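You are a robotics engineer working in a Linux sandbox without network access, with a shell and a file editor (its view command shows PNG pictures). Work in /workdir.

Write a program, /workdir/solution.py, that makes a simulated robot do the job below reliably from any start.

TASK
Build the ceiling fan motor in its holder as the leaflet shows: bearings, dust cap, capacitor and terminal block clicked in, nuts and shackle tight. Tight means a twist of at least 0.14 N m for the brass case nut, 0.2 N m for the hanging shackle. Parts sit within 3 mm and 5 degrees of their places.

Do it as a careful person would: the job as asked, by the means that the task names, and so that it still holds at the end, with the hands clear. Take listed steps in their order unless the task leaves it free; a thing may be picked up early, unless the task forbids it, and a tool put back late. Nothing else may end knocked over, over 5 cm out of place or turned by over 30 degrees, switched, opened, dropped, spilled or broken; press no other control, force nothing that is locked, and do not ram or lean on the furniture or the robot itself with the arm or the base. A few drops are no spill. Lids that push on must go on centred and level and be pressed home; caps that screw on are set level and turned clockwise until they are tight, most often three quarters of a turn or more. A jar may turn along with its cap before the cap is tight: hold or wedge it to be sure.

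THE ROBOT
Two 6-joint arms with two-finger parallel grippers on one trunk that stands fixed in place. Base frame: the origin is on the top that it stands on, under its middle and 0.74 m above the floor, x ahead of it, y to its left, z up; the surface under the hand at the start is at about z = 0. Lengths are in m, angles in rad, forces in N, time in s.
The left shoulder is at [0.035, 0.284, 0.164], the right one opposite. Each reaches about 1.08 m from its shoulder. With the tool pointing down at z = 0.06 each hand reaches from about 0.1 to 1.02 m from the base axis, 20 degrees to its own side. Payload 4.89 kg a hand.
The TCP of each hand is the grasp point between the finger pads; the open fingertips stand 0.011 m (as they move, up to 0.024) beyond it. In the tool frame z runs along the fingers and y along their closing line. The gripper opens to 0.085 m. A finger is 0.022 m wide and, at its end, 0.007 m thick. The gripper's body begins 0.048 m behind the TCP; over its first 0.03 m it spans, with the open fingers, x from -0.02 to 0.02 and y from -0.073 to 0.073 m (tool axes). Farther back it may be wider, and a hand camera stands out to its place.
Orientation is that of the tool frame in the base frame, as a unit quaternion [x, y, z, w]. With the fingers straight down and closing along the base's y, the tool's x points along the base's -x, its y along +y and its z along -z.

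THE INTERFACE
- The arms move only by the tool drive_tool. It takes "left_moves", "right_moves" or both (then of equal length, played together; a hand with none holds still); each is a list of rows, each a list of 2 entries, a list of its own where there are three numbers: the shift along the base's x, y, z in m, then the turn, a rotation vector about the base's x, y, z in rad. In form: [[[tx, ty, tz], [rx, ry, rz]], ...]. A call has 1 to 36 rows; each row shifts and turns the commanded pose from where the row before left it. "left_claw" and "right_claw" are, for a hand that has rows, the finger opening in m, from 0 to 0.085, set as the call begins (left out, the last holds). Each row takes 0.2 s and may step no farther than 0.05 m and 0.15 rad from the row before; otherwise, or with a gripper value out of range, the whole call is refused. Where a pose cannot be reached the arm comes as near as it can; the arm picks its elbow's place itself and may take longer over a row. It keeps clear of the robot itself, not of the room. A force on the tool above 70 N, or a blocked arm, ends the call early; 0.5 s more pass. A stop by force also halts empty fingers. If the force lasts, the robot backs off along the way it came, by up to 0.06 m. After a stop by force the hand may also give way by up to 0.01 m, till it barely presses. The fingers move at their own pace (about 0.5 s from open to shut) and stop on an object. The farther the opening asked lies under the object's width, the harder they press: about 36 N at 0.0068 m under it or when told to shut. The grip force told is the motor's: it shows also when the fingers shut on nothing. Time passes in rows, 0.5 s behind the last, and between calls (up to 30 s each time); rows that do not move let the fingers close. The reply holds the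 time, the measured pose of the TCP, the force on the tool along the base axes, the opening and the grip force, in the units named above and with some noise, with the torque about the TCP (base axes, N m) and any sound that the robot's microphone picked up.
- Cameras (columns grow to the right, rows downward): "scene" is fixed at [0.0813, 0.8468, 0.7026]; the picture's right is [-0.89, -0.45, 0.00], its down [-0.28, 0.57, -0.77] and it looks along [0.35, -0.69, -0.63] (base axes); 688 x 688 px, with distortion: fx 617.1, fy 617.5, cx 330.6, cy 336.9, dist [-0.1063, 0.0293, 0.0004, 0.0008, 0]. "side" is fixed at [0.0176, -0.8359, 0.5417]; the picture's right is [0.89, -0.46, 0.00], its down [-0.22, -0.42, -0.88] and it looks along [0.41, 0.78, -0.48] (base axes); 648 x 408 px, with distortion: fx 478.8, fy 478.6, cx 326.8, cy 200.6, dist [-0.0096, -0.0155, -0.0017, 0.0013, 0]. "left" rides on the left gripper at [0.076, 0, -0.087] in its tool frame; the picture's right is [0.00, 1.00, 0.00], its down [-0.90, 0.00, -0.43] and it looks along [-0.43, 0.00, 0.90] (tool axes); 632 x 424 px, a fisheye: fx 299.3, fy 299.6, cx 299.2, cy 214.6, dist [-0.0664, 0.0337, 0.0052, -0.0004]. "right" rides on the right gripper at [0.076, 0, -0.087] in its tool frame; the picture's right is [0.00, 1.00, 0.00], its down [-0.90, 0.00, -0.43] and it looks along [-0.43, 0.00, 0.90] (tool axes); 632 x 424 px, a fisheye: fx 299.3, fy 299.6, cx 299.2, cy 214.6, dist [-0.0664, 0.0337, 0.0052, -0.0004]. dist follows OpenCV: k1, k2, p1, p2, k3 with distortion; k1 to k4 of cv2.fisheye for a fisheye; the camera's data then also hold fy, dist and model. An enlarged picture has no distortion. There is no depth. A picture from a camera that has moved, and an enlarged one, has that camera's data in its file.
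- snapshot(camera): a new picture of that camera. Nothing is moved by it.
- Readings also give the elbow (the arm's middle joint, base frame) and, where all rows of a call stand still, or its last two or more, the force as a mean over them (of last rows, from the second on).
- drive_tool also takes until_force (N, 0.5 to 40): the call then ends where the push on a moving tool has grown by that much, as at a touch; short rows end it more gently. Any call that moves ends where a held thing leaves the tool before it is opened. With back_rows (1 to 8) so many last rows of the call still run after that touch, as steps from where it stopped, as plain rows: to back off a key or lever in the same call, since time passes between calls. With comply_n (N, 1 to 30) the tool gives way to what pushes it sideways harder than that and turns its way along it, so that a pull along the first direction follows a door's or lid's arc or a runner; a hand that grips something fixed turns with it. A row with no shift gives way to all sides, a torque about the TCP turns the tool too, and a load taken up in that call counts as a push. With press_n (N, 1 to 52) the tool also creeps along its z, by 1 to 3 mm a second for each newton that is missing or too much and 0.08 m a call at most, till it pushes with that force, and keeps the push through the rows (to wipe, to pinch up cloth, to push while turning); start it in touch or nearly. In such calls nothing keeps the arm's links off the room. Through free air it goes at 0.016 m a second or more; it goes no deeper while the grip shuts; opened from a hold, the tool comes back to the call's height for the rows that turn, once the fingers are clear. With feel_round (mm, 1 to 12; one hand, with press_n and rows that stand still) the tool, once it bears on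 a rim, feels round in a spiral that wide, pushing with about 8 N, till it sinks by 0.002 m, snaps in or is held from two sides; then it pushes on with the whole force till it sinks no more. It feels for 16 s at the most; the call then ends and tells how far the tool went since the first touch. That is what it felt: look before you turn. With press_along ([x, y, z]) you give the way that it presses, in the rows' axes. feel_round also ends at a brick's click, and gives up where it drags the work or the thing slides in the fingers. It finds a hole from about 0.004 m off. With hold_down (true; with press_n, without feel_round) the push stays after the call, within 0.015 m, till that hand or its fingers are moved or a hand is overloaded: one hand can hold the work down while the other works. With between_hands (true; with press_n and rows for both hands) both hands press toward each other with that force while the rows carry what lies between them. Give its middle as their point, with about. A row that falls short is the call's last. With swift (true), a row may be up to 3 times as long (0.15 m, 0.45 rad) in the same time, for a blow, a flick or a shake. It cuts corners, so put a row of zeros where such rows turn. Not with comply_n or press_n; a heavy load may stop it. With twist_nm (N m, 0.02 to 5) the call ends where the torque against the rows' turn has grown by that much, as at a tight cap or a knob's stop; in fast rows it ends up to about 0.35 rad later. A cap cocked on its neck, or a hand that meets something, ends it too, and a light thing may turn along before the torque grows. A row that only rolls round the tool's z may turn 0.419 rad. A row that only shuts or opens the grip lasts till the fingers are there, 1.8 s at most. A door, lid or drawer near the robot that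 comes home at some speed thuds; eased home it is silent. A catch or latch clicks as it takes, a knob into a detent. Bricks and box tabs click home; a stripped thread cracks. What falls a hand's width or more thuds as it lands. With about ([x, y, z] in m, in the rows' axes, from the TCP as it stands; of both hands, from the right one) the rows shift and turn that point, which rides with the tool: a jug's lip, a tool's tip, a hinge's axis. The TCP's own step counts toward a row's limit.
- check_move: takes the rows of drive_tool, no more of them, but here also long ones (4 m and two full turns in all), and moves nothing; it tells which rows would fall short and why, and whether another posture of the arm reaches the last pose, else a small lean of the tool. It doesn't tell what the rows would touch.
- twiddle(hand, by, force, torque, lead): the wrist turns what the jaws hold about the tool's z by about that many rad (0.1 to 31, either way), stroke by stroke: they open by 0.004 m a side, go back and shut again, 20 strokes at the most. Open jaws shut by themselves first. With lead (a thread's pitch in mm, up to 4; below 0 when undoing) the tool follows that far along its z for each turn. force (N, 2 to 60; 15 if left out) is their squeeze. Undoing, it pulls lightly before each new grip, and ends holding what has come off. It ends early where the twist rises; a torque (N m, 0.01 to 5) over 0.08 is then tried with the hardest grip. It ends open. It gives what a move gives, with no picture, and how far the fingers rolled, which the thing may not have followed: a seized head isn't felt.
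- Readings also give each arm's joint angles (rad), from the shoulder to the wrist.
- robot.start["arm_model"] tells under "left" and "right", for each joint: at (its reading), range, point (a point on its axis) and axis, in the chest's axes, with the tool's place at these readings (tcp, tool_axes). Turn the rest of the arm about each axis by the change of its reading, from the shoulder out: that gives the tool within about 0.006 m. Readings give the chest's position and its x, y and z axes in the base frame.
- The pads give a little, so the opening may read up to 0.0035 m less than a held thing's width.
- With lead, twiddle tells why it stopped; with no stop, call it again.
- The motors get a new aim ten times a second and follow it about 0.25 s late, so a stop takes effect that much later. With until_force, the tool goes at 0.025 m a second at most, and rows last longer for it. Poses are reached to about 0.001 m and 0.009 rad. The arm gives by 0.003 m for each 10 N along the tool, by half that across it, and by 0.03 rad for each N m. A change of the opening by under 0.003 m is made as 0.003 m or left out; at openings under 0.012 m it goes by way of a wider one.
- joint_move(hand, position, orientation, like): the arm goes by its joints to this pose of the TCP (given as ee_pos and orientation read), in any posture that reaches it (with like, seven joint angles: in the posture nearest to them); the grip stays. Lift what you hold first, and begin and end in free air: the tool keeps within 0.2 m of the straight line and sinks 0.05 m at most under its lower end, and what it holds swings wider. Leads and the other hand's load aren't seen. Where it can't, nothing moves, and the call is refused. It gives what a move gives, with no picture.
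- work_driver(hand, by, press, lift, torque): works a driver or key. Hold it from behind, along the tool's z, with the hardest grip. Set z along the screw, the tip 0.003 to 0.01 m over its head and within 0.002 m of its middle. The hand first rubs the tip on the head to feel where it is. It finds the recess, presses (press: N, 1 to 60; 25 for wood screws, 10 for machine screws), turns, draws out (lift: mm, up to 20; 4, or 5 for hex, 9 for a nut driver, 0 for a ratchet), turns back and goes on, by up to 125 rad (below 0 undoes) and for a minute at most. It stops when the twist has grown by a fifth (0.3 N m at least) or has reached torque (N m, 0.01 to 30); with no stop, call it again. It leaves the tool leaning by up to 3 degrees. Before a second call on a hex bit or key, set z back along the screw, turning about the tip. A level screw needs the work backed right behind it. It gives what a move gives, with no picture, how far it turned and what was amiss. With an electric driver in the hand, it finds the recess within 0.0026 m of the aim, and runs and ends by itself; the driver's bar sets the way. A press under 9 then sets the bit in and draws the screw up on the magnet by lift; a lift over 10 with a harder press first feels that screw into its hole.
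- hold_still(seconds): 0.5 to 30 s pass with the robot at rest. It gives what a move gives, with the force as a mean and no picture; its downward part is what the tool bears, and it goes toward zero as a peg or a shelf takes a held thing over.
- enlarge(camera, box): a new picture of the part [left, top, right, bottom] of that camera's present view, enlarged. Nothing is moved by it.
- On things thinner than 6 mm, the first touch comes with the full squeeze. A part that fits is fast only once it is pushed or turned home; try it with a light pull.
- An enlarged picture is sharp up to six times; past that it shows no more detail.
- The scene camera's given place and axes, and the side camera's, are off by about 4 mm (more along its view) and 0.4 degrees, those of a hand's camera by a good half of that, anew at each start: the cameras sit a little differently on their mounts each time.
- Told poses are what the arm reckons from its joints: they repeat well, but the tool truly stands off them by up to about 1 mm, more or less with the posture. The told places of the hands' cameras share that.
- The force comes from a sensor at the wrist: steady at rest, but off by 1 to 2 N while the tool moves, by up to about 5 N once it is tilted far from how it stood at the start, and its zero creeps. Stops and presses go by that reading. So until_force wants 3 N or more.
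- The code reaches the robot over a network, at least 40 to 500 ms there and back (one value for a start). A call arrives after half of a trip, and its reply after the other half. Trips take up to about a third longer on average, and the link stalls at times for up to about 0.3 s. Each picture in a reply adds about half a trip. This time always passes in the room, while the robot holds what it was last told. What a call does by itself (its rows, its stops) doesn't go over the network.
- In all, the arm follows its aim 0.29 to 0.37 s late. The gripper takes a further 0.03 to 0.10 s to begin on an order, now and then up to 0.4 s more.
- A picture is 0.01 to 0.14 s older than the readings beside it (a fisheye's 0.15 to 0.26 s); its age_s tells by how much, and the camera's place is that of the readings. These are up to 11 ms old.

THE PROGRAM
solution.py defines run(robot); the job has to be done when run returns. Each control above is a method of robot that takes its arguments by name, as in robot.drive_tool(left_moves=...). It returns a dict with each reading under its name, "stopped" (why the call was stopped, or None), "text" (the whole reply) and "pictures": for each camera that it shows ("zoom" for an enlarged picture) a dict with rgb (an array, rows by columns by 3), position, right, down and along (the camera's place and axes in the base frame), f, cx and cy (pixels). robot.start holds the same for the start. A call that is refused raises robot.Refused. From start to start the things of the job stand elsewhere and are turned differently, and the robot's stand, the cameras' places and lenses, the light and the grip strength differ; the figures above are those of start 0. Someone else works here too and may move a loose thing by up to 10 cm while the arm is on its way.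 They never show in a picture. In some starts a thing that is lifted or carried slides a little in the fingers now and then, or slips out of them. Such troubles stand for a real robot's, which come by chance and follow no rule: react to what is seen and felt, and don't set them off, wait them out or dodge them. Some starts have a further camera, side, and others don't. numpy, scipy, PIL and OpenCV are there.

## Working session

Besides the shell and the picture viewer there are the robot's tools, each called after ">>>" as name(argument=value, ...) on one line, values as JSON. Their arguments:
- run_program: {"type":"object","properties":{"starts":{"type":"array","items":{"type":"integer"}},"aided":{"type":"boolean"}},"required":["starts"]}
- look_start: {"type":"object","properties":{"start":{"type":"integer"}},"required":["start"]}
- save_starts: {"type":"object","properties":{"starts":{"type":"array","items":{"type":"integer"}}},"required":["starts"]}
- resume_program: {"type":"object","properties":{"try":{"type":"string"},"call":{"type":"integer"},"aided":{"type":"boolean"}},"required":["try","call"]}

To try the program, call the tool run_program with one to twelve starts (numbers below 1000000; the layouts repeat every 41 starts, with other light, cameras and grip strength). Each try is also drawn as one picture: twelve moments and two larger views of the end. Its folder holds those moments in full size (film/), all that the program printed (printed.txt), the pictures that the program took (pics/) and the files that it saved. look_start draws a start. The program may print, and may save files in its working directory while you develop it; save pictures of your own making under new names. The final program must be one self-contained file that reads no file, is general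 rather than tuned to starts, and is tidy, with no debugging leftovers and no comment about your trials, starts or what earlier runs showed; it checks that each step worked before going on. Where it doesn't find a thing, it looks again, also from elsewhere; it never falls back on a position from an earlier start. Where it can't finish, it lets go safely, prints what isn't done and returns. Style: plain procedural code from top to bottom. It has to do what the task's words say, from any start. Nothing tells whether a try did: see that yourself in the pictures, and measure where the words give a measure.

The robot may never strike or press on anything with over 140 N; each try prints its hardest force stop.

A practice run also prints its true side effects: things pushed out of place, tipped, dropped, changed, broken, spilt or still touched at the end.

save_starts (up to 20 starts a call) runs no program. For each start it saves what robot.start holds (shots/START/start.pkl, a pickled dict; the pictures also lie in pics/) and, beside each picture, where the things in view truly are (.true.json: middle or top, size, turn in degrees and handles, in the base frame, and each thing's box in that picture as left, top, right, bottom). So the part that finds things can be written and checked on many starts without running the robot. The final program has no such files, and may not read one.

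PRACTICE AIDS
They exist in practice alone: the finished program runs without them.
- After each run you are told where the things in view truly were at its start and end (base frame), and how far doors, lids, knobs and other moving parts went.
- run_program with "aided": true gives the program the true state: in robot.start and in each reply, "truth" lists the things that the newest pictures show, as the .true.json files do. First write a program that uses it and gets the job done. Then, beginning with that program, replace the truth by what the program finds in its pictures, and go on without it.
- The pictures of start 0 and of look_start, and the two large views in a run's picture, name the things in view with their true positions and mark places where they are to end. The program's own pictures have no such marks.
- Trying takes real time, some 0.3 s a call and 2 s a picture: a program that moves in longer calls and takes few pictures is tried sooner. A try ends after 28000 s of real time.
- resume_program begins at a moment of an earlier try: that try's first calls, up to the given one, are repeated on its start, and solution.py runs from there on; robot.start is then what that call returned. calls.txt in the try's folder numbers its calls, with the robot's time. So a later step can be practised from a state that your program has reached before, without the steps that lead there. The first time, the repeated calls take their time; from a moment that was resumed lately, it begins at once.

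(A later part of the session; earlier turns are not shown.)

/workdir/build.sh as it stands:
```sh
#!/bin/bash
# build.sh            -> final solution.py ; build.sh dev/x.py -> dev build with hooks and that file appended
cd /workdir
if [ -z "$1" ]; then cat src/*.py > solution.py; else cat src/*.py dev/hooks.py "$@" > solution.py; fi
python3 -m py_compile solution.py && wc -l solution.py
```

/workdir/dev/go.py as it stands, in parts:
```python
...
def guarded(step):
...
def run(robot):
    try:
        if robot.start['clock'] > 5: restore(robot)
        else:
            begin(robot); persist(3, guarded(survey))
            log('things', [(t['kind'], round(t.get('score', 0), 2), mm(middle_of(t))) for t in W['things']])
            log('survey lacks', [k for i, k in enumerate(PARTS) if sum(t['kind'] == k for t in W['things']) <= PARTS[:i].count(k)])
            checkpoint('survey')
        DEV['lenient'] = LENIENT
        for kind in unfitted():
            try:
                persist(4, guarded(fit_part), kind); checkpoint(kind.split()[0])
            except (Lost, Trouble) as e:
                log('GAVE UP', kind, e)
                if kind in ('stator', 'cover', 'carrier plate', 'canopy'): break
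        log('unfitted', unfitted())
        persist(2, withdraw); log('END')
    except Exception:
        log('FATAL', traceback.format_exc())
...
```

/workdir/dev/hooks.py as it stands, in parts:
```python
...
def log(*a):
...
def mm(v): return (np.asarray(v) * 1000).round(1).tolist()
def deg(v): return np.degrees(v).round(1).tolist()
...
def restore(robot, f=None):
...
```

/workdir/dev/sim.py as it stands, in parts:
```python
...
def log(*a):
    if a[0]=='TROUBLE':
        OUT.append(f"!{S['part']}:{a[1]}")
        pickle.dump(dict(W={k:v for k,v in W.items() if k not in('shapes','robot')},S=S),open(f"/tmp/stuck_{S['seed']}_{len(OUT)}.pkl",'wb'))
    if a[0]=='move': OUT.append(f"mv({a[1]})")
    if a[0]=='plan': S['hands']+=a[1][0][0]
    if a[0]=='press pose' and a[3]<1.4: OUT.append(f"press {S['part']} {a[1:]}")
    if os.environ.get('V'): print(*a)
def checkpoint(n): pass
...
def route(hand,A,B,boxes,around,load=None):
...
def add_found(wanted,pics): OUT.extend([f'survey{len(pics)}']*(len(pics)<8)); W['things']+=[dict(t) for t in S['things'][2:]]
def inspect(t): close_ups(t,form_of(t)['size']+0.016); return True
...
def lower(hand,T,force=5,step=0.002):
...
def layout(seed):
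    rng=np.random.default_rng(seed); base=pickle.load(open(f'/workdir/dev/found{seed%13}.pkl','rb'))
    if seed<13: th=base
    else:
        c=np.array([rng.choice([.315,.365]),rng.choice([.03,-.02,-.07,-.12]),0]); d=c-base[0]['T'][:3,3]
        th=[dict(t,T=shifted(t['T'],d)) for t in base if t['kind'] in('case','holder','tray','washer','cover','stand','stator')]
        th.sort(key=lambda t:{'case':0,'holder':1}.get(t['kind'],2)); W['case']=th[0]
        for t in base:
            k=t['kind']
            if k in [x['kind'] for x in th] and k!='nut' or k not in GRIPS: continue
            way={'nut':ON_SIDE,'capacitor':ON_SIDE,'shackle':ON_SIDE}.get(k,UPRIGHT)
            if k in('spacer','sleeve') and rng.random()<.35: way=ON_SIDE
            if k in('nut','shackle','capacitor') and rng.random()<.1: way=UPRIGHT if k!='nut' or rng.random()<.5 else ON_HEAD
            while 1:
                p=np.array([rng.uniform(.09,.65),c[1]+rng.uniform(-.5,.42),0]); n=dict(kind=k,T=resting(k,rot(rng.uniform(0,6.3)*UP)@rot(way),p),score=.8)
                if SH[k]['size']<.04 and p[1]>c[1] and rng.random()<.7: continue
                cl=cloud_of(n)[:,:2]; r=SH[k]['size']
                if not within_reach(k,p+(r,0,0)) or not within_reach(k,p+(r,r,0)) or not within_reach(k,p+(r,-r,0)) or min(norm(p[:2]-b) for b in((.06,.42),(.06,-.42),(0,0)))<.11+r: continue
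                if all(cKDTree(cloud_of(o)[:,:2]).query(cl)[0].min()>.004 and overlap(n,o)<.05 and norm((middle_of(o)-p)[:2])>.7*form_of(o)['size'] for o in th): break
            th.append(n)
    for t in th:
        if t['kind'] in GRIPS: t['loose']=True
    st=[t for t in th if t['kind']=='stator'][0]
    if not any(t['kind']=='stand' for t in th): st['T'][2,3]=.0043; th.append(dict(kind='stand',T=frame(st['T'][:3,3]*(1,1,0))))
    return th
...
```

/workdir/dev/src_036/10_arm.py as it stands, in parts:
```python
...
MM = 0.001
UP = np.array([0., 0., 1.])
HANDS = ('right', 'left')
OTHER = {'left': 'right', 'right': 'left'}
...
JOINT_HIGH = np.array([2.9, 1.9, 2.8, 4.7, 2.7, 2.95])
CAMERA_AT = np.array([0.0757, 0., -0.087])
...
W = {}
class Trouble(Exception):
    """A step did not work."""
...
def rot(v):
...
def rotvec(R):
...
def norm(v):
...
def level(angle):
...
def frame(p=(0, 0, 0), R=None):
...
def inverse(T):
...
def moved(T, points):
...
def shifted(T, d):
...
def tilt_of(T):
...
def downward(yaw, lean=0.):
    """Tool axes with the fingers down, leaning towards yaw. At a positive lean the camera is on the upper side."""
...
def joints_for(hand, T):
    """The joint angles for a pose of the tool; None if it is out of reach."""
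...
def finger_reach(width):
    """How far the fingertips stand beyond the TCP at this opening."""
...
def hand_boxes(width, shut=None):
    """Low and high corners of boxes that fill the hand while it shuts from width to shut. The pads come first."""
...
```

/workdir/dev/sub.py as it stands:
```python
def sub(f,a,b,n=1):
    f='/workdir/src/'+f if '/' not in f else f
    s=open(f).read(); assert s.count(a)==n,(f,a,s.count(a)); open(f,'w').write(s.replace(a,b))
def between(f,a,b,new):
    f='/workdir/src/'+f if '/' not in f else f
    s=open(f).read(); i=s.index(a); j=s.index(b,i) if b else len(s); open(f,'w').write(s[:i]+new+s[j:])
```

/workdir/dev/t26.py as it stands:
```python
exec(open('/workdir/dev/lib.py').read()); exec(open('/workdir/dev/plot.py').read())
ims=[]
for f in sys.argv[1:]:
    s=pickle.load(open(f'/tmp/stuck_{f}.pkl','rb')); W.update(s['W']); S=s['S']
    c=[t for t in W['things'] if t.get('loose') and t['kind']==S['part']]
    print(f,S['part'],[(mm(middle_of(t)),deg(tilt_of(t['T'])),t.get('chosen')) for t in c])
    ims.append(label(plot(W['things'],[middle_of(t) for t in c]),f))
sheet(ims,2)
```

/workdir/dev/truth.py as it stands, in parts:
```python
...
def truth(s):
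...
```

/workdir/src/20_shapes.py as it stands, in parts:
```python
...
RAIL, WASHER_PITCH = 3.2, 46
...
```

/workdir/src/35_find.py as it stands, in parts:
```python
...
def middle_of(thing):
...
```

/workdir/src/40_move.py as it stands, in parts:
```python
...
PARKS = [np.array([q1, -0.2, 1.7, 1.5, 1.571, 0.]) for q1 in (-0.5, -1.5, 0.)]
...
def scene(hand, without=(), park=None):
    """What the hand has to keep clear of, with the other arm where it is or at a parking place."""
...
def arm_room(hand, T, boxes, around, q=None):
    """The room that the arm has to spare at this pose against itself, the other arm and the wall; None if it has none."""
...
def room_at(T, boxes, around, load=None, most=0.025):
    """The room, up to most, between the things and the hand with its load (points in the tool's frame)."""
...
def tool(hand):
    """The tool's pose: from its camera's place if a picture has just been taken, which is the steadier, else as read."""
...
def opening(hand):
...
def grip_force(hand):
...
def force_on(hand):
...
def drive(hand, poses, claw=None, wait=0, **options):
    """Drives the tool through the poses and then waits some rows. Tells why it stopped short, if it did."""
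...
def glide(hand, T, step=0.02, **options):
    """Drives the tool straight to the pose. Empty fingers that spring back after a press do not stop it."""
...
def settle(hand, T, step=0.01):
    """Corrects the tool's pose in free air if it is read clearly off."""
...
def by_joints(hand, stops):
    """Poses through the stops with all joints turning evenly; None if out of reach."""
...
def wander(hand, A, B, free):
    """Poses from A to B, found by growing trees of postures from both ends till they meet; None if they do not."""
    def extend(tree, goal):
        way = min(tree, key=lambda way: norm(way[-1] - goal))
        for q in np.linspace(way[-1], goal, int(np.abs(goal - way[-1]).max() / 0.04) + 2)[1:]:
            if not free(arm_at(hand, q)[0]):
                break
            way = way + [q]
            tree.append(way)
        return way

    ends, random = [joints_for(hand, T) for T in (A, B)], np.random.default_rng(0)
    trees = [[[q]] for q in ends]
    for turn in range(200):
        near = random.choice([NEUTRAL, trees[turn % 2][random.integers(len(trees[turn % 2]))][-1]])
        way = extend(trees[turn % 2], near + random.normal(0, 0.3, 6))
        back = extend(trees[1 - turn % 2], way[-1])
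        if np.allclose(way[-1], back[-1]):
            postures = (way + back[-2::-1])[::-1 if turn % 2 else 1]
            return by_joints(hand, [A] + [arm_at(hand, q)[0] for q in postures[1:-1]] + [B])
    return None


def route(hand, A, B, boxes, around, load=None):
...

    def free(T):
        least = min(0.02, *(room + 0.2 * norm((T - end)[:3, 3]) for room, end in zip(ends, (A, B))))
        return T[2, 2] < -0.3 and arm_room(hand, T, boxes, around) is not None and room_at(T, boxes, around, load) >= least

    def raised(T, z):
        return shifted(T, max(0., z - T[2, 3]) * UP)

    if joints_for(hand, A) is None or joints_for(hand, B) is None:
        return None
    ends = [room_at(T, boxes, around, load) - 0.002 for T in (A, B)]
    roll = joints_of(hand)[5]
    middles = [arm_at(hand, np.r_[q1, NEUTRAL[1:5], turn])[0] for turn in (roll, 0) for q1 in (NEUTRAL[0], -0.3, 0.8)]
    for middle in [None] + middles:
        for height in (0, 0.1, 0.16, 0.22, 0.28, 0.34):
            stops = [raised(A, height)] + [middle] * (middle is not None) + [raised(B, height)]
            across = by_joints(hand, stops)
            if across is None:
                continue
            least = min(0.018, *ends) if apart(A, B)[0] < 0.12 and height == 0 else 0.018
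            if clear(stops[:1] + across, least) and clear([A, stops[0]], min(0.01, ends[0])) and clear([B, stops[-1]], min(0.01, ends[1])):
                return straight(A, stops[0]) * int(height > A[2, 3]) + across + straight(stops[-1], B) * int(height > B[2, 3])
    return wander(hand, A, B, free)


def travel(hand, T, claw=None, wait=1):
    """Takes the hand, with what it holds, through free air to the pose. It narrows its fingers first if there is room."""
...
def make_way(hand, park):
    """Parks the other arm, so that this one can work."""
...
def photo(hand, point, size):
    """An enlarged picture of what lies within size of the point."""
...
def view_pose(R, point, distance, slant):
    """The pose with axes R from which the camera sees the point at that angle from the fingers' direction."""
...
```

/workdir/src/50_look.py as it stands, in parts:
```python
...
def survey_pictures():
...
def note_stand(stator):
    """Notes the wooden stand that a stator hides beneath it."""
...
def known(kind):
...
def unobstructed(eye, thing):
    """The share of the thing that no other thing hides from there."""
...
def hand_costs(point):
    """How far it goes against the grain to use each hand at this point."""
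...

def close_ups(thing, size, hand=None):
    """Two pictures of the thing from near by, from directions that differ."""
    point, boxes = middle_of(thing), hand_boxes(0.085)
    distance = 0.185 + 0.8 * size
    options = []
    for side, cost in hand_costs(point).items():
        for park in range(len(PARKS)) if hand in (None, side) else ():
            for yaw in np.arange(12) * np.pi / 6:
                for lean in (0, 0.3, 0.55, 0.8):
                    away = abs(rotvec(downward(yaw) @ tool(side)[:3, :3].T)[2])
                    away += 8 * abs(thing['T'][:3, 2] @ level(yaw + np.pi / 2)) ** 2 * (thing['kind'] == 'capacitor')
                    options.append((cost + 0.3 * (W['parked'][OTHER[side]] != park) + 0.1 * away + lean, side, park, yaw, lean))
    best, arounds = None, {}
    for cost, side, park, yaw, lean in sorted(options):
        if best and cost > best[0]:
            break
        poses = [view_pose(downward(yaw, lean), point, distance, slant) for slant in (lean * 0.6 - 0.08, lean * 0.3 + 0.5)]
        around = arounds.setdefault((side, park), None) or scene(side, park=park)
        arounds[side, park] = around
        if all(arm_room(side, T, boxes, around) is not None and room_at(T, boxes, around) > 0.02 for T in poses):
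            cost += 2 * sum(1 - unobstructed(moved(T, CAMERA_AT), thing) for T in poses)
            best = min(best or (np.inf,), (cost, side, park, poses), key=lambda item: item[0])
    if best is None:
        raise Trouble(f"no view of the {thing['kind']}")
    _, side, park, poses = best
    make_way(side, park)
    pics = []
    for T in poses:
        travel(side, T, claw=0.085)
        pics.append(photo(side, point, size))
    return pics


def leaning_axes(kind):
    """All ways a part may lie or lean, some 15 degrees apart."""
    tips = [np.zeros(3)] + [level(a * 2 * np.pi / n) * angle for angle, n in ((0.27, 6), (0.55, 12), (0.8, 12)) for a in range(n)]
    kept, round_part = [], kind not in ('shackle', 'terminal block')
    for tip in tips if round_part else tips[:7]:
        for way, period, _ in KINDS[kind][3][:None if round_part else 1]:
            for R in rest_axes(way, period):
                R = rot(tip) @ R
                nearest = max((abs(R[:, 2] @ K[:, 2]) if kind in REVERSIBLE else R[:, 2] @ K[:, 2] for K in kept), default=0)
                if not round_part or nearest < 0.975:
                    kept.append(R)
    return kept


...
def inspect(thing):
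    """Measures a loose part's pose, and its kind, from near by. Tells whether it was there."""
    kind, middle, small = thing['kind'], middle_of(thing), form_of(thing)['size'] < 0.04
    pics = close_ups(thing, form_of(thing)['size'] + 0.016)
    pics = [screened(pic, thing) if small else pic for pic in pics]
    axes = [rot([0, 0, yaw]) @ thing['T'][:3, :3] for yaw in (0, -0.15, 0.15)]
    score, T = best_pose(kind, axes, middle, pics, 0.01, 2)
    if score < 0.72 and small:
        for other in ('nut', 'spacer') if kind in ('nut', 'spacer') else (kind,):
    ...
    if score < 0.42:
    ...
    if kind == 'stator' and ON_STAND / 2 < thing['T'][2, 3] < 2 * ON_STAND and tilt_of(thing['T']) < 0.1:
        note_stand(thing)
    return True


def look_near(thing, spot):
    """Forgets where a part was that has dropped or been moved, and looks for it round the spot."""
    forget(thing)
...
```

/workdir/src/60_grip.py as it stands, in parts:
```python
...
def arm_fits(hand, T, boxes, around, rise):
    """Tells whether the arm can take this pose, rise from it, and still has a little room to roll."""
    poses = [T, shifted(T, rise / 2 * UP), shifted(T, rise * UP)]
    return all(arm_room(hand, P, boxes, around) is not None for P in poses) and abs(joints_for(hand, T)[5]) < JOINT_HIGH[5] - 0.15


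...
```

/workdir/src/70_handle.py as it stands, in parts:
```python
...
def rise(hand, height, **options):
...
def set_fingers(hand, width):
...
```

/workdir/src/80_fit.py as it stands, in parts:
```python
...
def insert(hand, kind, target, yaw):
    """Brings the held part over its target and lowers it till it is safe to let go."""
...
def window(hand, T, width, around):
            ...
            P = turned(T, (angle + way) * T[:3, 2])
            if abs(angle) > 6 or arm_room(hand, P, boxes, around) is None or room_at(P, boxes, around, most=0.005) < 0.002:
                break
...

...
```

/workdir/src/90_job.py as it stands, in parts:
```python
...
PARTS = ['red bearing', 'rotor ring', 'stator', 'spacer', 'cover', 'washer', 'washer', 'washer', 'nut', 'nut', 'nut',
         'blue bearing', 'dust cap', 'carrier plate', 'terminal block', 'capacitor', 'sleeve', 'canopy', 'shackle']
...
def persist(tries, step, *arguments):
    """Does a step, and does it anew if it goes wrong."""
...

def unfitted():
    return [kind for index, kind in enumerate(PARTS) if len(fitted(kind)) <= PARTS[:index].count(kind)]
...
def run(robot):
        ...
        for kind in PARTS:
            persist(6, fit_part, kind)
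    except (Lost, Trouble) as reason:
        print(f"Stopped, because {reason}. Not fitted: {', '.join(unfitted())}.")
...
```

View /workdir/dev/m.png

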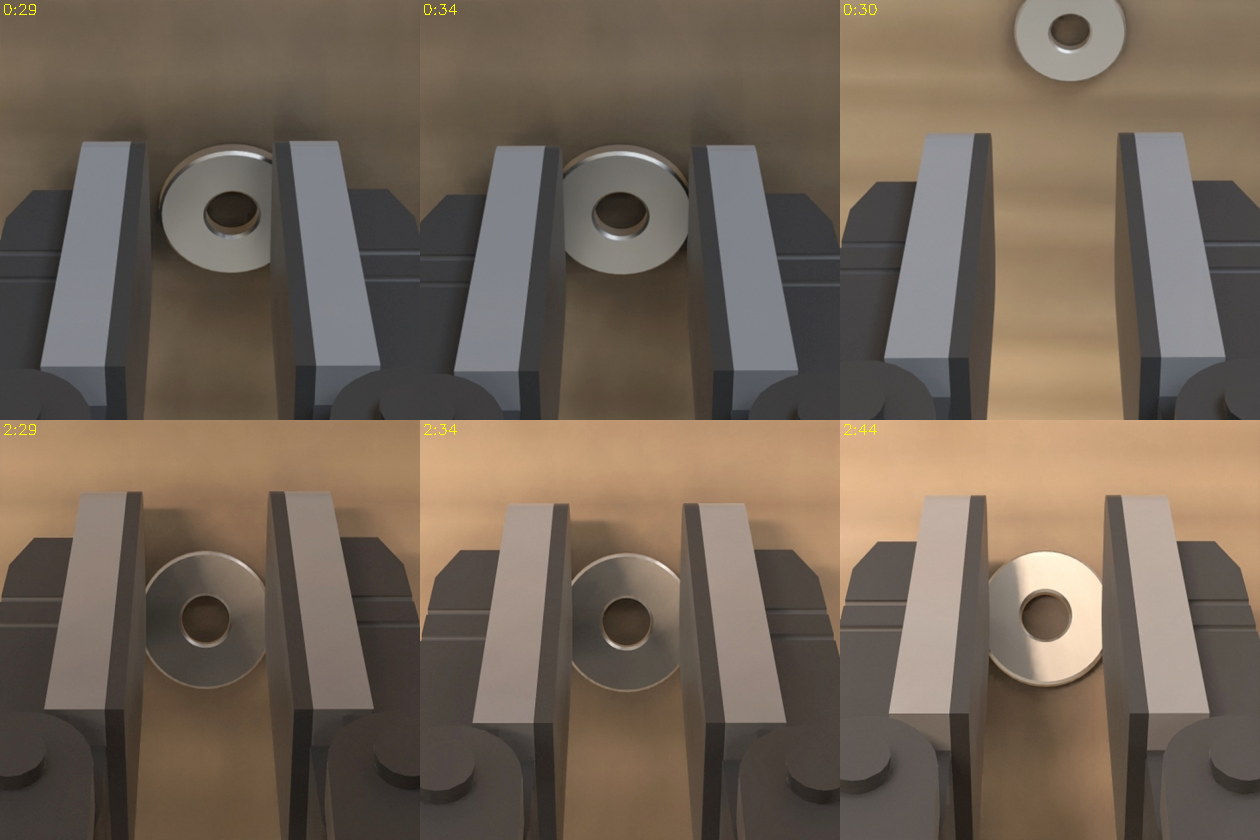

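```bash
cd /workdir && grep checkpoint runs/037_start0/log.txt; cat > dev/e21.py <<'EOF'
def run(robot):
  try:
    restore(robot); hand = 'right'
    thing = min(known('washer'), key=lambda t: t['T'][2, 3]); spot = middle_of(thing) * (1, 1, 0)
    for lean, roll_, press, claws in [(0, 0, 25, (.0175, .0143)), (0, 0, 45, (.0175, .0135)), (0, 0, 25, (0,)), (0, 0, 10, (0,)), (0, 0, 0, (0,)), (8, 0, 25, (.0175, .0135)), (0, 4, 15, (.0175, .0135))]:
        look_near(thing, spot); thing = min(known('washer'), key=lambda t: norm(middle_of(t) - spot))
        ok = inspect(thing); log('TRY', lean, roll_, press, claws, ok, round(thing['score'], 2), mm(middle_of(thing)), deg(tilt_of(thing['T'])))
        R = downward(np.pi, np.radians(lean)) @ rot([np.radians(roll_), 0, 0]); c = middle_of(thing) * (1, 1, 0)
        T = frame(c - R @ (0, 0, finger_reach(0.016)), R)
        travel(hand, shifted(T, 0.02 * UP), claw=0.022, wait=2)
        glide(hand, shifted(T, 0.005 * UP)); settle(hand, shifted(T, 0.005 * UP))
        z = lower(hand, shifted(T, -0.004 * UP), 4, 0.0005) - 0.004
        if press: drive(hand, [], wait=8, press_n=press, press_along=[0, 0, -1])
        log('ready', mm((tool(hand) - T)[:3, 3]), force_on(hand))
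        for claw in claws:
            if press: drive(hand, [], claw=claw, wait=5, press_n=press, press_along=[0, 0, -1])
            else: set_fingers(hand, claw)
            log('closed', mm(claw), mm(opening(hand)), grip_force(hand), mm((tool(hand) - T)[:3, 3]), force_on(hand))
        photo(hand, c, 0.02)
        rise(hand, 0.045, wait=2); p = photo(hand, c + 0.045 * UP, 0.02)
        log('lifted', p['name'], mm(opening(hand)), grip_force(hand))
        if opening(hand) > 0.0143 or 0.001 < opening(hand) < 0.004:
            rise(hand, 0.1); rise(hand, -0.1, wait=2); log('shaken', mm(opening(hand)), grip_force(hand))
            lower(hand, T, 4, 0.002)
        set_fingers(hand, 0.024); rise(hand, 0.04)
  except Exception: log('FATAL', traceback.format_exc())
EOF
./build.sh dev/e21.py; sed -n 60,70p runs/037_start0/calls.txt | cut -c1-120
```

```text
[50 138s] == checkpoint survey real 154s cpu 28s
[65 196s] == checkpoint dropped real 197s cpu 28s
2337 solution.py
60 184.8 s drive_tool
61 187.2 s drive_tool
62 191.4 s drive_tool
63 192.6 s drive_tool
64 194.6 s drive_tool
65 196.4 s drive_tool
66 201.3 s drive_tool
67 201.7 s enlarge
68 206.6 s drive_tool
69 207.0 s enlarge
70 209.2 s drive_tool
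```

>>> resume_program(try="037_start0", call=65)

```text
start 0: the program ran to its end; ended at 449 s after 121 calls; force stops 1, the hardest at 70 N; side effects: none; picture: runs/038_start0/film.png
truly, at the start (base frame, m): bright rotor ring middle [0.621, 0.421, 0.01], turned 5.0 degrees; rewound stator middle [0.441, -0.148, 0.082], turned -69.0 degrees; brass spacer middle [0.227, -0.244, 0.007], turned -83.0 degrees; small copper-brown cover middle [0.44, 0.23, 0.019], turned -90.0 degrees; case washer middle [0.438, -0.259, 0.021], turned -90.0 degrees; case washer middle [0.438, -0.305, 0.021], turned -90.0 degrees; case washer middle [0.438, -0.351, 0.021], turned -90.0 degrees; blue carrier plate middle [0.204, 0.397, 0.014], turned -13.0 degrees; black rubber sleeve middle [0.301, -0.342, 0.014], turned -51.0 degrees; copper-brown canopy middle [0.176, 0.147, 0.034], turned 104.0 degrees; red-sealed bearing middle [0.184, -0.294, 0.005], turned 33.0 degrees; brass case nut middle [0.214, 0.016, 0.01], turned 49.0 degrees; brass case nut middle [0.238, -0.057, 0.01], turned 30.0 degrees; brass case nut middle [0.23, -0.382, 0.01], turned 114.0 degrees; blue-sealed bearing middle [0.261, -0.148, 0.006], turned -2.0 degrees; steel dust cap middle [0.548, -0.386, 0.006], turned 168.0 degrees
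truly, at the end (base frame, m): bright rotor ring middle [0.621, 0.421, 0.01], turned 5.0 degrees; rewound stator middle [0.441, -0.148, 0.082], turned -69.0 degrees; brass spacer middle [0.227, -0.244, 0.007], turned -83.0 degrees; small copper-brown cover middle [0.44, 0.23, 0.019], turned -90.0 degrees; case washer middle [0.607, -0.293, 0.001], turned -112.0 degrees; case washer middle [0.438, -0.305, 0.021], turned -90.0 degrees; case washer middle [0.438, -0.351, 0.021], turned -90.0 degrees; blue carrier plate middle [0.204, 0.397, 0.014], turned -13.0 degrees; black rubber sleeve middle [0.301, -0.342, 0.014], turned -51.0 degrees; copper-brown canopy middle [0.176, 0.147, 0.034], turned 104.0 degrees; red-sealed bearing middle [0.184, -0.294, 0.005], turned 33.0 degrees; brass case nut middle [0.214, 0.016, 0.01], turned 49.0 degrees; brass case nut middle [0.238, -0.057, 0.01], turned 30.0 degrees; brass case nut middle [0.23, -0.382, 0.01], turned 114.0 degrees; blue-sealed bearing middle [0.261, -0.148, 0.006], turned -2.0 degrees; steel dust cap middle [0.548, -0.386, 0.006], turned 168.0 degrees
```

```bash
cd /workdir && grep -v "drive_tool\|checkpoint\|found near" runs/038_start0/log.txt | cut -c1-160
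```

```text
[71 209s] TRY 0 0 25 (0.0175, 0.0143) True 0.83 [605.3, -290.8, 1.4] 5.2
[75 223s] ready [-0.1, -0.3, -1.0] [-7.2  0.3 25.1]
[76 226s] closed 17.5 16.0 3.7 [0.4, -0.0, -0.4] [-6.6  1.7 25.3]
[77 228s] closed 14.3 15.6 35.8 [1.1, -0.3, -0.6] [-4.2 -1.5 26.2]
[81 232s] lifted p030 14.0 0.1
[89 248s] TRY 0 0 45 (0.0175, 0.0135) True 0.84 [606.1, -291.7, 1.0] 0.0
[93 261s] ready [0.5, 0.6, -0.5] [-13.8   0.6  44.8]
[94 263s] closed 17.5 16.8 2.8 [1.8, -0.5, -0.4] [ 0.2 -0.2  0.3]
[95 264s] closed 13.5 14.0 0.0 [2.4, -0.3, 1.1] [-0.2 -0.4  1.8]
[98 267s] lifted p035 14.0 0.1
[106 282s] TRY 0 0 25 (0,) True 0.84 [606.0, -289.3, 1.0] 0.0
[111 298s] ready [0.3, 0.9, -1.0] [-7.6  0.  25.4]
[112 300s] closed 0 15.2 34.9 [1.4, 0.5, -0.7] [-3.9 -0.7 24.1]
[116 304s] lifted p040 0.0 28.5
[124 320s] TRY 0 0 10 (0,) True 0.84 [606.8, -284.0, 1.0] 0.0
[128 333s] ready [0.1, -0.1, -0.7] [-3.4  0.  10.7]
[129 336s] closed 0 14.8 35.4 [0.8, 0.1, -0.7] [-3.1  0.4 11. ]
[133 340s] lifted p045 0.0 28.4
[141 355s] TRY 0 0 0 (0,) True 0.8 [607.6, -288.0, 1.0] 0.0
[144 366s] ready [-0.2, 0.1, -0.7] [-0.2  0.1  1. ]
[145 368s] closed 0 14.4 36.0 [-0.1, 0.1, -0.4] [0.2 0.4 1.7]
[149 372s] lifted p050 0.0 28.8
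[157 387s] TRY 8 0 25 (0.0175, 0.0135) True 0.79 [607.2, -294.8, 1.0] 0.0
[161 400s] ready [0.0, 0.3, 0.8] [-8.8 -0.1 24.1]
[162 403s] closed 17.5 16.8 3.3 [0.6, 0.1, 1.0] [-9.8  0.  26.6]
[163 405s] closed 13.5 11.3 10.4 [1.3, 0.6, 1.1] [-6.   1.4 25.5]
[167 409s] lifted p055 13.7 0.0
[175 424s] TRY 0 4 15 (0.0175, 0.0135) True 0.82 [606.9, -294.4, 1.0] 0.0
[179 438s] ready [0.5, 0.6, -0.0] [-3.4  2.3 15.3]
[180 440s] closed 17.5 17.9 1.3 [0.3, 1.6, 0.2] [-3.3  3.6 15. ]
[181 442s] closed 13.5 14.8 2.4 [0.7, 2.6, 0.1] [-2.7  6.1 14.6]
[184 445s] lifted p060 14.0 0.1
```

```bash
cd /workdir
python3 - <<'EOF'
exec(open('/workdir/dev/sub.py').read())
between('50_look.py','def close_ups','def leaning_axes','''def close_ups(thing, size, hand=None):
    """Two pictures of the thing from near by, from directions that differ."""
    point, boxes, costs = middle_of(thing), hand_boxes(0.085), hand_costs(middle_of(thing))
    options = []
    for side, park, yaw in product(HANDS, range(len(PARKS)), np.arange(12) * np.pi / 6):
        away = abs(rotvec(downward(yaw) @ tool(side)[:3, :3].T)[2])
        away += 8 * abs(thing['T'][:3, 2] @ level(yaw + np.pi / 2)) ** 2 * (thing['kind'] == 'capacitor')
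        cost = costs[side] + 0.3 * (W['parked'][OTHER[side]] != park) + 0.1 * away
        for lean, far in product((0, 0.3, 0.55, 0.8), (0, 0.07, 0.14)):
            slants = (lean * 0.6 - 0.08, lean * 0.3 + 0.5)
            options += [(cost + lean + 12 * far + extra, side, park, yaw, lean, far, np.add(slants, shift))
                        for extra, shift in ((0, (0, 0)), (0.7, (0.3, 0.2)), (0.7, (0, -0.2)))]
    arounds = {(side, park): scene(side, park=park) for side in HANDS for park in range(len(PARKS))}
    best = (np.inf,)
    for cost, side, park, yaw, lean, far, slants in sorted(options, key=lambda option: option[0]):
        if cost > best[0]:
            break
        poses = [view_pose(downward(yaw, lean), point, 0.185 + 0.8 * size + far, slant) for slant in slants]
        around = arounds[side, park]
        if all(arm_room(side, T, boxes, around) is not None and room_at(T, boxes, around) > 0.02 for T in poses):
            cost += 2 * sum(1 - unobstructed(moved(T, CAMERA_AT), thing) for T in poses)
            best = min(best, (cost, side, park, poses), key=lambda item: item[0])
    if best[0] == np.inf:
        raise Trouble(f"no view of the {thing['kind']}")
    _, side, park, poses = best
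    make_way(side, park)
    pics = []
    for T in poses:
        travel(side, T, claw=0.085)
        pics.append(photo(side, point, size))
    return pics


''')
sub('50_look.py','def close_ups(thing, size, hand=None)','def close_ups(thing, size)')
EOF
grep -n "close_ups(" src/*.py; sed -i "s/    st=\[t for t in th if t\['kind'\]=='stator'\]/    tr=[t for t in th if t['kind']=='tray'][0]; ws=[t for t in th if t['kind']=='washer']; tr['T']=tr['T']@frame((np.mean([moved(inverse(tr['T']),middle_of(w))[0] for w in ws])-.0032,0,0))\n&/" dev/sim.py
(N=600 python3 dev/sim.py 6 17 22-32 > /tmp/a.txt 2>&1 & N=600 python3 dev/sim.py 33-45 > /tmp/b.txt 2>&1; wait); cat /tmp/a.txt /tmp/b.txt
```

```text
src/50_look.py:143:def close_ups(thing, size):
src/50_look.py:245:    pics = close_ups(thing, form_of(thing)['size'] + 0.016)
src/90_job.py:93:        state = verdict(thing, close_ups(thing, form_of(thing)['size'] + 0.012))
6 [315.2, -119.0] 30s/5 llrrrrrrrrrrrlrrrrr mv:nut,cap,sha 
17 [365.0, -120.0] 25s/6 rrrrrrrrllrrrlrrrrr mv:spa,nut,ter,sha press capacitor ([np.float32(-2.0), np.float32(-2.0), np.float32(-0.3), np.float32(-2.0), np.float32(1.0), np.float32(-0.2), np.float32(-2.0), np.float32(-1.8), np.float32(-2.0)], 0.0, 1.0)
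22 [365.0, -20.0] 24s/5 lrrrlrrrrlrrrrrrrrl mv:nut,cap,sha 
23 [315.0, -70.0] 24s/4 rlrrlrrrrrrrlrrrllr mv:red,nut,ter,sha press capacitor ([np.float32(-2.0), np.float32(-2.0), np.float32(-0.3), np.float32(-2.0), np.float32(1.0), np.float32(-0.2), np.float32(-2.0), np.float32(-1.8), np.float32(-2.0)], 0.0, 1.0)
24 [315.0, -20.0] 29s/7 rrrllrrrrrrlrrrrlr mv:spa,nut,sha !nut:the fingers have no room at the nut | GAVEUP nut | press capacitor ([np.float32(-2.0), np.float32(-2.0), np.float32(-0.2), np.float32(-2.0), np.float32(1.0), np.float32(-0.2), np.float32(-2.0), np.float32(-1.8), np.float32(-2.0)], 57.3, 1.0)
25 [365.0, 30.0] 28s/5 rrrrlrrrrrrlrrrrrll mv:red,spa,nut,nut,sha !nut:no clear way for the right hand | press capacitor ([np.float32(-2.0), np.float32(-0.2), np.float32(-2.0), np.float32(1.0), np.float32(-2.0), np.float32(-2.0), np.float32(-0.2), np.float32(-2.0), np.float32(-1.8)], 57.3, 1.0)
26 [365.0, -20.0] 26s/5 llrrlrrrrlllrrrlrrl mv:nut,cap,sha 
27 [315.0, -70.0] 32s/10 rlrrlrrrrlrrrrlrlrr mv:nut,sha 
28 [365.0, -120.0] 31s/4 rrrrrrrrllrrllrrrlr mv:nut,cap,sha 
29 [365.0, 30.0] 34s/8 rrrrlrrrrrrrllrrrlr mv:red,nut,nut,sha !nut:no clear way for the right hand
30 [315.0, 30.0] 37s/8 rrrllrrrrrrlrrrrrlr mv:nut,ter,sha 
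31 [365.0, -120.0] 31s/6 rrrllrrrlllrllrrrrl mv:nut,ter,sha 
32 [365.0, 30.0] 30s/5 rrrrlrrrrllrrrrllll mv:nut,sle,sha press capacitor ([np.float32(-2.0), np.float32(-2.0), np.float32(-0.3), np.float32(-2.0), np.float32(1.0), np.float32(-0.2), np.float32(-2.0), np.float32(-1.7), np.float32(-2.0)], 0.0, 1.0)
33 [365.0, -20.0] 34s/9 rrrllrrrrrrrrrrrlr mv:nut,sle,sha !blue bearing:the fingers have no room at the blue bearing | GAVEUP blue bearing
34 [315.0, 30.0] 38s/12 rrrrrrlrrrrrrrlrrrlrr mv:nut,sha !spacer:no clear way for the right hand | GAVEUP spacer
35 [315.0, -20.0] 24s/4 rrrllrrrrrrrrlllrlr mv:red,spa,nut,sha 
36 [315.0, 30.0] 29s/5 rlrrlrrrrrrrrrrrrrr mv:red,spa,nut,sha 
37 [315.0, -70.0] 22s/3 lrrrlrrrlrrrrrrrllr mv:nut,nut,ter,sha !nut:no clear way for the right hand
38 [315.0, -20.0] 26s/6 rrrrlrrrrrrrrlrrlr mv:nut,sha !nut:the fingers have no room at the nut | !nut:no clear way for the right hand | !nut:the fingers have no room at the nut | GAVEUP nut
39 [365.0, -70.0] 32s/13 rrrllrrrllrrrrrrrlr mv:nut,sha 
40 [365.0, -70.0] 33s/8 rlrrlrrrlrrrrrllrll mv:red,nut,sha 
41 [365.0, -120.0] 35s/5 rrrrlrrrrrrlrlrlrlr mv:red,nut,cap,sle,sha 
42 [315.0, -120.0] 33s/6 rlrrrrrrlrllrrrrrrr mv:spa,nut,sha press capacitor ([np.float32(-2.0), np.float32(-0.3), np.float32(-2.0), np.float32(1.0), np.float32(-2.0), np.float32(-2.0), np.float32(-0.2), np.float32(-2.0), np.float32(-1.8)], 0.0, 1.0)
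43 [365.0, -70.0] 28s/6 rlrrlrrrllrrrlrrrlr mv:red,nut,cap,sha 
44 [365.0, 30.0] 33s/7 rllrlrrrlrlrrrlrllr mv:spa,nut,cap,sha 
45 [365.0, -70.0] 34s/7 lrrllrrrlrlrrrrrrll mv:nut,cap,sha 
```

```bash
cd /workdir && sed -i "s/a\[3\]<1.4/a[3]<0.9/" dev/sim.py; ls /tmp/stuck_{24,25,29,33,34,37,38}_* | tr '\n' ' '; echo; python3 dev/t25.py $(ls /tmp/stuck_25_* | head -1) $(ls /tmp/stuck_29_* | head -1) $(ls /tmp/stuck_34_* | head -1) $(ls /tmp/stuck_37_* | head -1) | cut -c1-220; python3 dev/t26.py $(for s in 24 33 34 38; do ls /tmp/stuck_${s}_* | head -1 | sed 's/.*stuck_//;s/.pkl//'; done)
```

```text
/tmp/stuck_24_4.pkl /tmp/stuck_24_5.pkl /tmp/stuck_24_6.pkl /tmp/stuck_25_7.pkl /tmp/stuck_29_5.pkl /tmp/stuck_33_7.pkl /tmp/stuck_33_8.pkl /tmp/stuck_33_9.pkl /tmp/stuck_34_1.pkl /tmp/stuck_34_2.pkl /tmp/stuck_34_3.pkl /tmp/stuck_37_5.pkl /tmp/stuck_38_1.pkl /tmp/stuck_38_6.pkl /tmp/stuck_38_7.pkl /tmp/stuck_38_8.pkl /tmp/stuck_38_9.pkl 
/tmp/stuck_25_7.pkl nut right  parked {'right': None, 'left': 0}
   A [326.3, 91.9, 153.7] [-0.  0. -1.] [0.86 0.27 1.78 2.04 1.57 2.95] room 12.399999618530273 arm [97, 99, 106, 115, 112, 109, 105]
   B [312.4, 99.8, 153.7] [-0.  0. -1.] None room 14.0 arm [None, None, None, None, None, None, None]
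   -> None 0.0 None
/tmp/stuck_29_5.pkl nut right  parked {'right': None, 'left': 0}
   A [326.7, 92.2, 153.7] [-0. -0. -1.] [0.86 0.27 1.77 2.04 1.57 2.93] room 13.399999618530273 arm [97, 99, 107, 115, 112, 109, 105]
   B [312.7, 99.8, 153.7] [-0. -0. -1.] None room 15.5 arm [None, None, None, None, None, None, None]
   -> None 0.0 None
/tmp/stuck_34_1.pkl spacer right load parked {'right': None, 'left': 1}
   A [94.8, -147.1, 72.1] [ 0.76  0.05 -0.64] [ 1.63  0.04  2.7   2.76  2.44 -1.58] room 25.0 arm [7, 7, 7, 11, 24, 24, 24]
   B [322.0, 37.0, 228.1] [-0.54 -0.54 -0.64] [0.79 0.61 1.1  0.83 1.57 0.  ] room 23.9 arm [64, 64, 64, 64, 61, 54, None]
   -> None 3.1 None
/tmp/stuck_37_5.pkl nut right  parked {'right': None, 'left': 0}
   A [279.3, -6.3, 153.7] [-0.  0. -1.] [0.79 0.02 2.07 2.09 1.57 2.93] room 12.399999618530273 arm [120, 119, 118, 115, 112, 109, 105]
   B [265.8, 2.2, 153.7] [-0.  0. -1.] None room 14.0 arm [None, None, None, None, None, None, None]
   -> None 0.0 None
24_4 nut [([550.0, -241.8, 14.0], 180.0, -2)]
33_7 blue bearing [([616.5, -247.0, 5.5], 0.0, -2)]
34_1 spacer [([104.7, -146.4, 7.0], 0.0, 2)]
38_1 nut [([546.2, -249.5, 9.8], 90.0, -2), ([617.1, -384.1, 9.8], 90.0, None), ([101.8, -261.4, 9.8], 90.0, None)]
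```

```bash
cd /workdir && cat > dev/t29.py <<'EOF'
exec(open('/workdir/dev/lib.py').read())
s=pickle.load(open('/tmp/stuck_34_1.pkl','rb')); W.update(s['W']); S=s['S']
hand,A,B,boxes,around,load=S['fail']
for z in (0,.1,.2,.3):
    ps=by_joints(hand,[shifted(A,z*UP),B])
    print(z,[None if r is None else round(r*1000) for T in ps for r in [arm_room(hand,T,boxes,around)]],[round(room_at(T,boxes,around,load)*1000) for T in ps])
EOF
python3 dev/t29.py; python3 - <<'EOF'
import sys; sys.path.insert(0,'/workdir/dev')
from truth import truth
import inspect, truth as T; print(inspect.getsource(T)[:900])
EOF
```

```text
0 [None, None, None, None, None, None, None, None, None, None, None, None, 7, 33, 61, 62, 59, 55, 50, 47, 47, 48, 52, 57, 64] [25, 25, 17, 14, 17, 23, 25, 25, 25, 25, 25, 25, 25, 25, 25, 22, 11, 7, 3, -2, -2, -2, 2, 8, 24]
0.1 [None, None, None, None, None, None, None, None, None, None, None, None, None, 16, 42, 53, 54, 55, 57, 60, 57, 54, 54, 58, 64] [25, 25, 25, 25, 25, 25, 25, 25, 25, 25, 25, 25, 25, 25, 25, 25, 25, 25, 25, 25, 25, 25, 21, 20, 24]
0.2 [13, 4, None, None, None, None, None, None, None, None, None, None, None, 11, 35, 47, 48, 49, 52, 56, 60, 57, 55, 58, 64] [25, 25, 25, 25, 25, 25, 25, 25, 25, 25, 25, 25, 25, 25, 25, 25, 25, 25, 25, 25, 25, 25, 25, 25, 24]
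0.3 [13, 6, None, None, None, None, None, None, None, None, None, None, None, 10, 34, 41, 43, 45, 49, 53, 58, 58, 56, 59, 64] [25, 25, 25, 25, 25, 25, 25, 25, 25, 25, 25, 25, 25, 25, 25, 25, 25, 25, 25, 25, 25, 25, 25, 25, 24]
import json,glob,pickle
def truth(s):
    T={}
    for f in glob.glob(f'/workdir/shots/{s}/pics/*.true.json'):
        for t in json.load(open(f))['things']:
            T[(t['name'],tuple(t['centre']))]=t
    return list(T.values())
```

```bash
cd /workdir && python3 - <<'EOF'
exec(open('/workdir/dev/sub.py').read())
sub('40_move.py',"way = min(tree, key=lambda way: norm(way[-1] - goal))","way = tree[np.argmin(norm(np.array([way[-1] for way in tree]) - goal))]")
sub('40_move.py',"for turn in range(200):","for turn in range(1000):")
sub('40_move.py',"random.normal(0, 0.3, 6)","random.normal(0, random.choice([0.15, 0.5]), 6)")
sub('40_move.py',"    if joints_for(hand, A) is None or joints_for(hand, B) is None:\n","    if joints_for(hand, A) is None or joints_for(hand, B) is None:\n")
sub('40_move.py',"    return wander(hand, A, B, free)","    return wander(hand, A, B, free) if arm_room(hand, B, boxes, around) is not None else None")
sub('80_fit.py',"if abs(angle) > 6 or arm_room(hand, P, boxes, around) is None or room_at(P, boxes, around, most=0.005) < 0.002:","if not arm_fits(hand, P, boxes, around, 0) or room_at(P, boxes, around, most=0.005) < 0.002:")
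sub('60_grip.py',"    poses = [T, shifted(T, rise / 2 * UP), shifted(T, rise * UP)]\n    return all(arm_room(hand, P, boxes, around) is not None for P in poses) and abs(joints_for(hand, T)[5]) < JOINT_HIGH[5] - 0.15",
"    rooms = (arm_room(hand, shifted(T, z * UP), boxes, around) for z in {0, rise / 2, rise})\n    return all(room is not None for room in rooms) and abs(joints_for(hand, T)[5]) < JOINT_HIGH[5] - 0.12")
EOF
python3 dev/t25.py /tmp/stuck_34_1.pkl /tmp/stuck_6_16.pkl /tmp/stuck_1_8.pkl /tmp/stuck_14_7.pkl | grep -v '^   [AB]'
python3 - <<'EOF'
import sys,numpy as np; sys.path.insert(0,'/workdir/dev')
from truth import truth
import pickle
for s in range(20):
    T=truth(s); w=[t for t in T if 'washer' in t['name']]
    small=[t for t in T if not any(k in t['name'] for k in('washer','stator','cover'))]
    print(s,' '.join(f"{t['name'].split()[-1][:4]}({t['centre'][0]:.2f},{t['centre'][1]:.2f})" for t in small if t['centre'][0]>.52 or t['centre'][0]<.135))
EOF
```

```text
/tmp/stuck_34_1.pkl spacer right load parked {'right': None, 'left': 1}
   -> 166 2.4 471.9
/tmp/stuck_6_16.pkl blue bearing right load parked {'right': None, 'left': 0}
   -> 71 2.4 335.6
/tmp/stuck_1_8.pkl terminal block right  parked {'right': None, 'left': 0}
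   -> 125 2.0 157.4
/tmp/stuck_14_7.pkl carrier plate left  parked {'right': 0, 'left': None}
   -> 165 1.2 646.4
0 ring(0.62,0.42) cap(0.55,-0.39)
1 slee(0.56,-0.42) nut(0.55,-0.32)
2 ring(0.59,0.39) slee(0.57,-0.34) nut(0.11,-0.17) cap(0.12,-0.25)
3 ring(0.56,0.39) slee(0.57,-0.28) cano(0.11,0.10)
4 ring(0.53,0.33)
5 ring(0.59,0.28) nut(0.58,-0.48)
6 bear(0.10,-0.03) cap(0.12,-0.24)
7 ring(0.54,0.37) slee(0.53,-0.30) nut(0.58,-0.35) bear(0.62,-0.33)
8 
9 ring(0.55,0.43) bear(0.11,-0.00) nut(0.56,-0.24) cap(0.10,-0.07)
10 ring(0.55,0.37) bear(0.57,-0.28) cap(0.13,-0.15)
11 nut(0.56,-0.38)
12 ring(0.61,0.30) bear(0.10,-0.30) cap(0.60,-0.33)
13 ring(0.63,0.31) cap(0.57,-0.34)
14 spac(0.12,-0.27) nut(0.59,-0.35) cap(0.58,-0.39)
15 slee(0.56,-0.42) bear(0.13,-0.30)
16 ring(0.53,0.37) spac(0.55,-0.36)
17 ring(0.63,0.38) nut(0.53,-0.32)
18 
19 ring(0.55,0.40)
```

```bash
cd /workdir && python3 - <<'EOF'
exec(open('/workdir/dev/sub.py').read())
sub('50_look.py','''        note_stand(thing)
    return True
''','''        note_stand(thing)
    for tray in known('tray') if kind == 'washer' else ():
        across, _, height = moved(inverse(tray['T']), middle_of(thing)) / MM - (RAIL, 0, 0)
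        tray['T'] = tray['T'] @ frame((across * MM * (abs(across) < 8 and height > 18), 0, 0))
    return True
''')
sub('90_job.py','''def unfitted():''','''def survey_again():
    """Finds all loose parts anew."""
    pics = survey_pictures()
    W['things'] = [thing for thing in W['things'] if not thing.get('loose') or 'home' in thing]
    add_found([kind for index, kind in enumerate(PARTS) if len(known(kind)) <= PARTS[:index].count(kind)], pics)


def unfitted():''')
sub('90_job.py','''            persist(6, fit_part, kind)
''','''            try:
                persist(4, fit_part, kind)
            except Lost:
                persist(2, survey_again)
                persist(4, fit_part, kind)
''')
sub('dev/go.py','''                persist(4, guarded(fit_part), kind); checkpoint(kind.split()[0])
''','''                try: persist(3, guarded(fit_part), kind)
                except Lost:
                    persist(2, guarded(survey_again)); log('things', [(t['kind'], round(t.get('score', 0), 2), mm(middle_of(t))) for t in W['things'] if t.get('loose')])
                    persist(2, guarded(fit_part), kind)
                checkpoint(kind.split()[0])
''')
EOF
(N=600 python3 dev/sim.py 25 34 > /tmp/a.txt 2>&1 & N=600 python3 dev/sim.py 29 0 > /tmp/b.txt 2>&1; wait); cat /tmp/a.txt /tmp/b.txt; ./build.sh dev/go.py; rm -rf dev/src_039; cp -r src dev/src_039; df -h /workdir | tail -1
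```

```text
25 [365.0, 30.0] 33s/7 rrrrlrrrrrrlrrrrrll mv:red,spa,nut,sha 
34 [315.0, 30.0] 31s/5 rrrrlrrrrrrrlrrrlrr mv:nut,sha 
29 [365.0, 30.0] 26s/5 rrrrlrrrrrrrllrrrlr mv:red,nut,sha 
0 [365.0, 29.3] 25s/5 rlrrlrrrrrrrrlrlrlr mv:red,nut,ter,sha 
2374 solution.py
/dev/vda        252G  4.0G   78G   5% /
```

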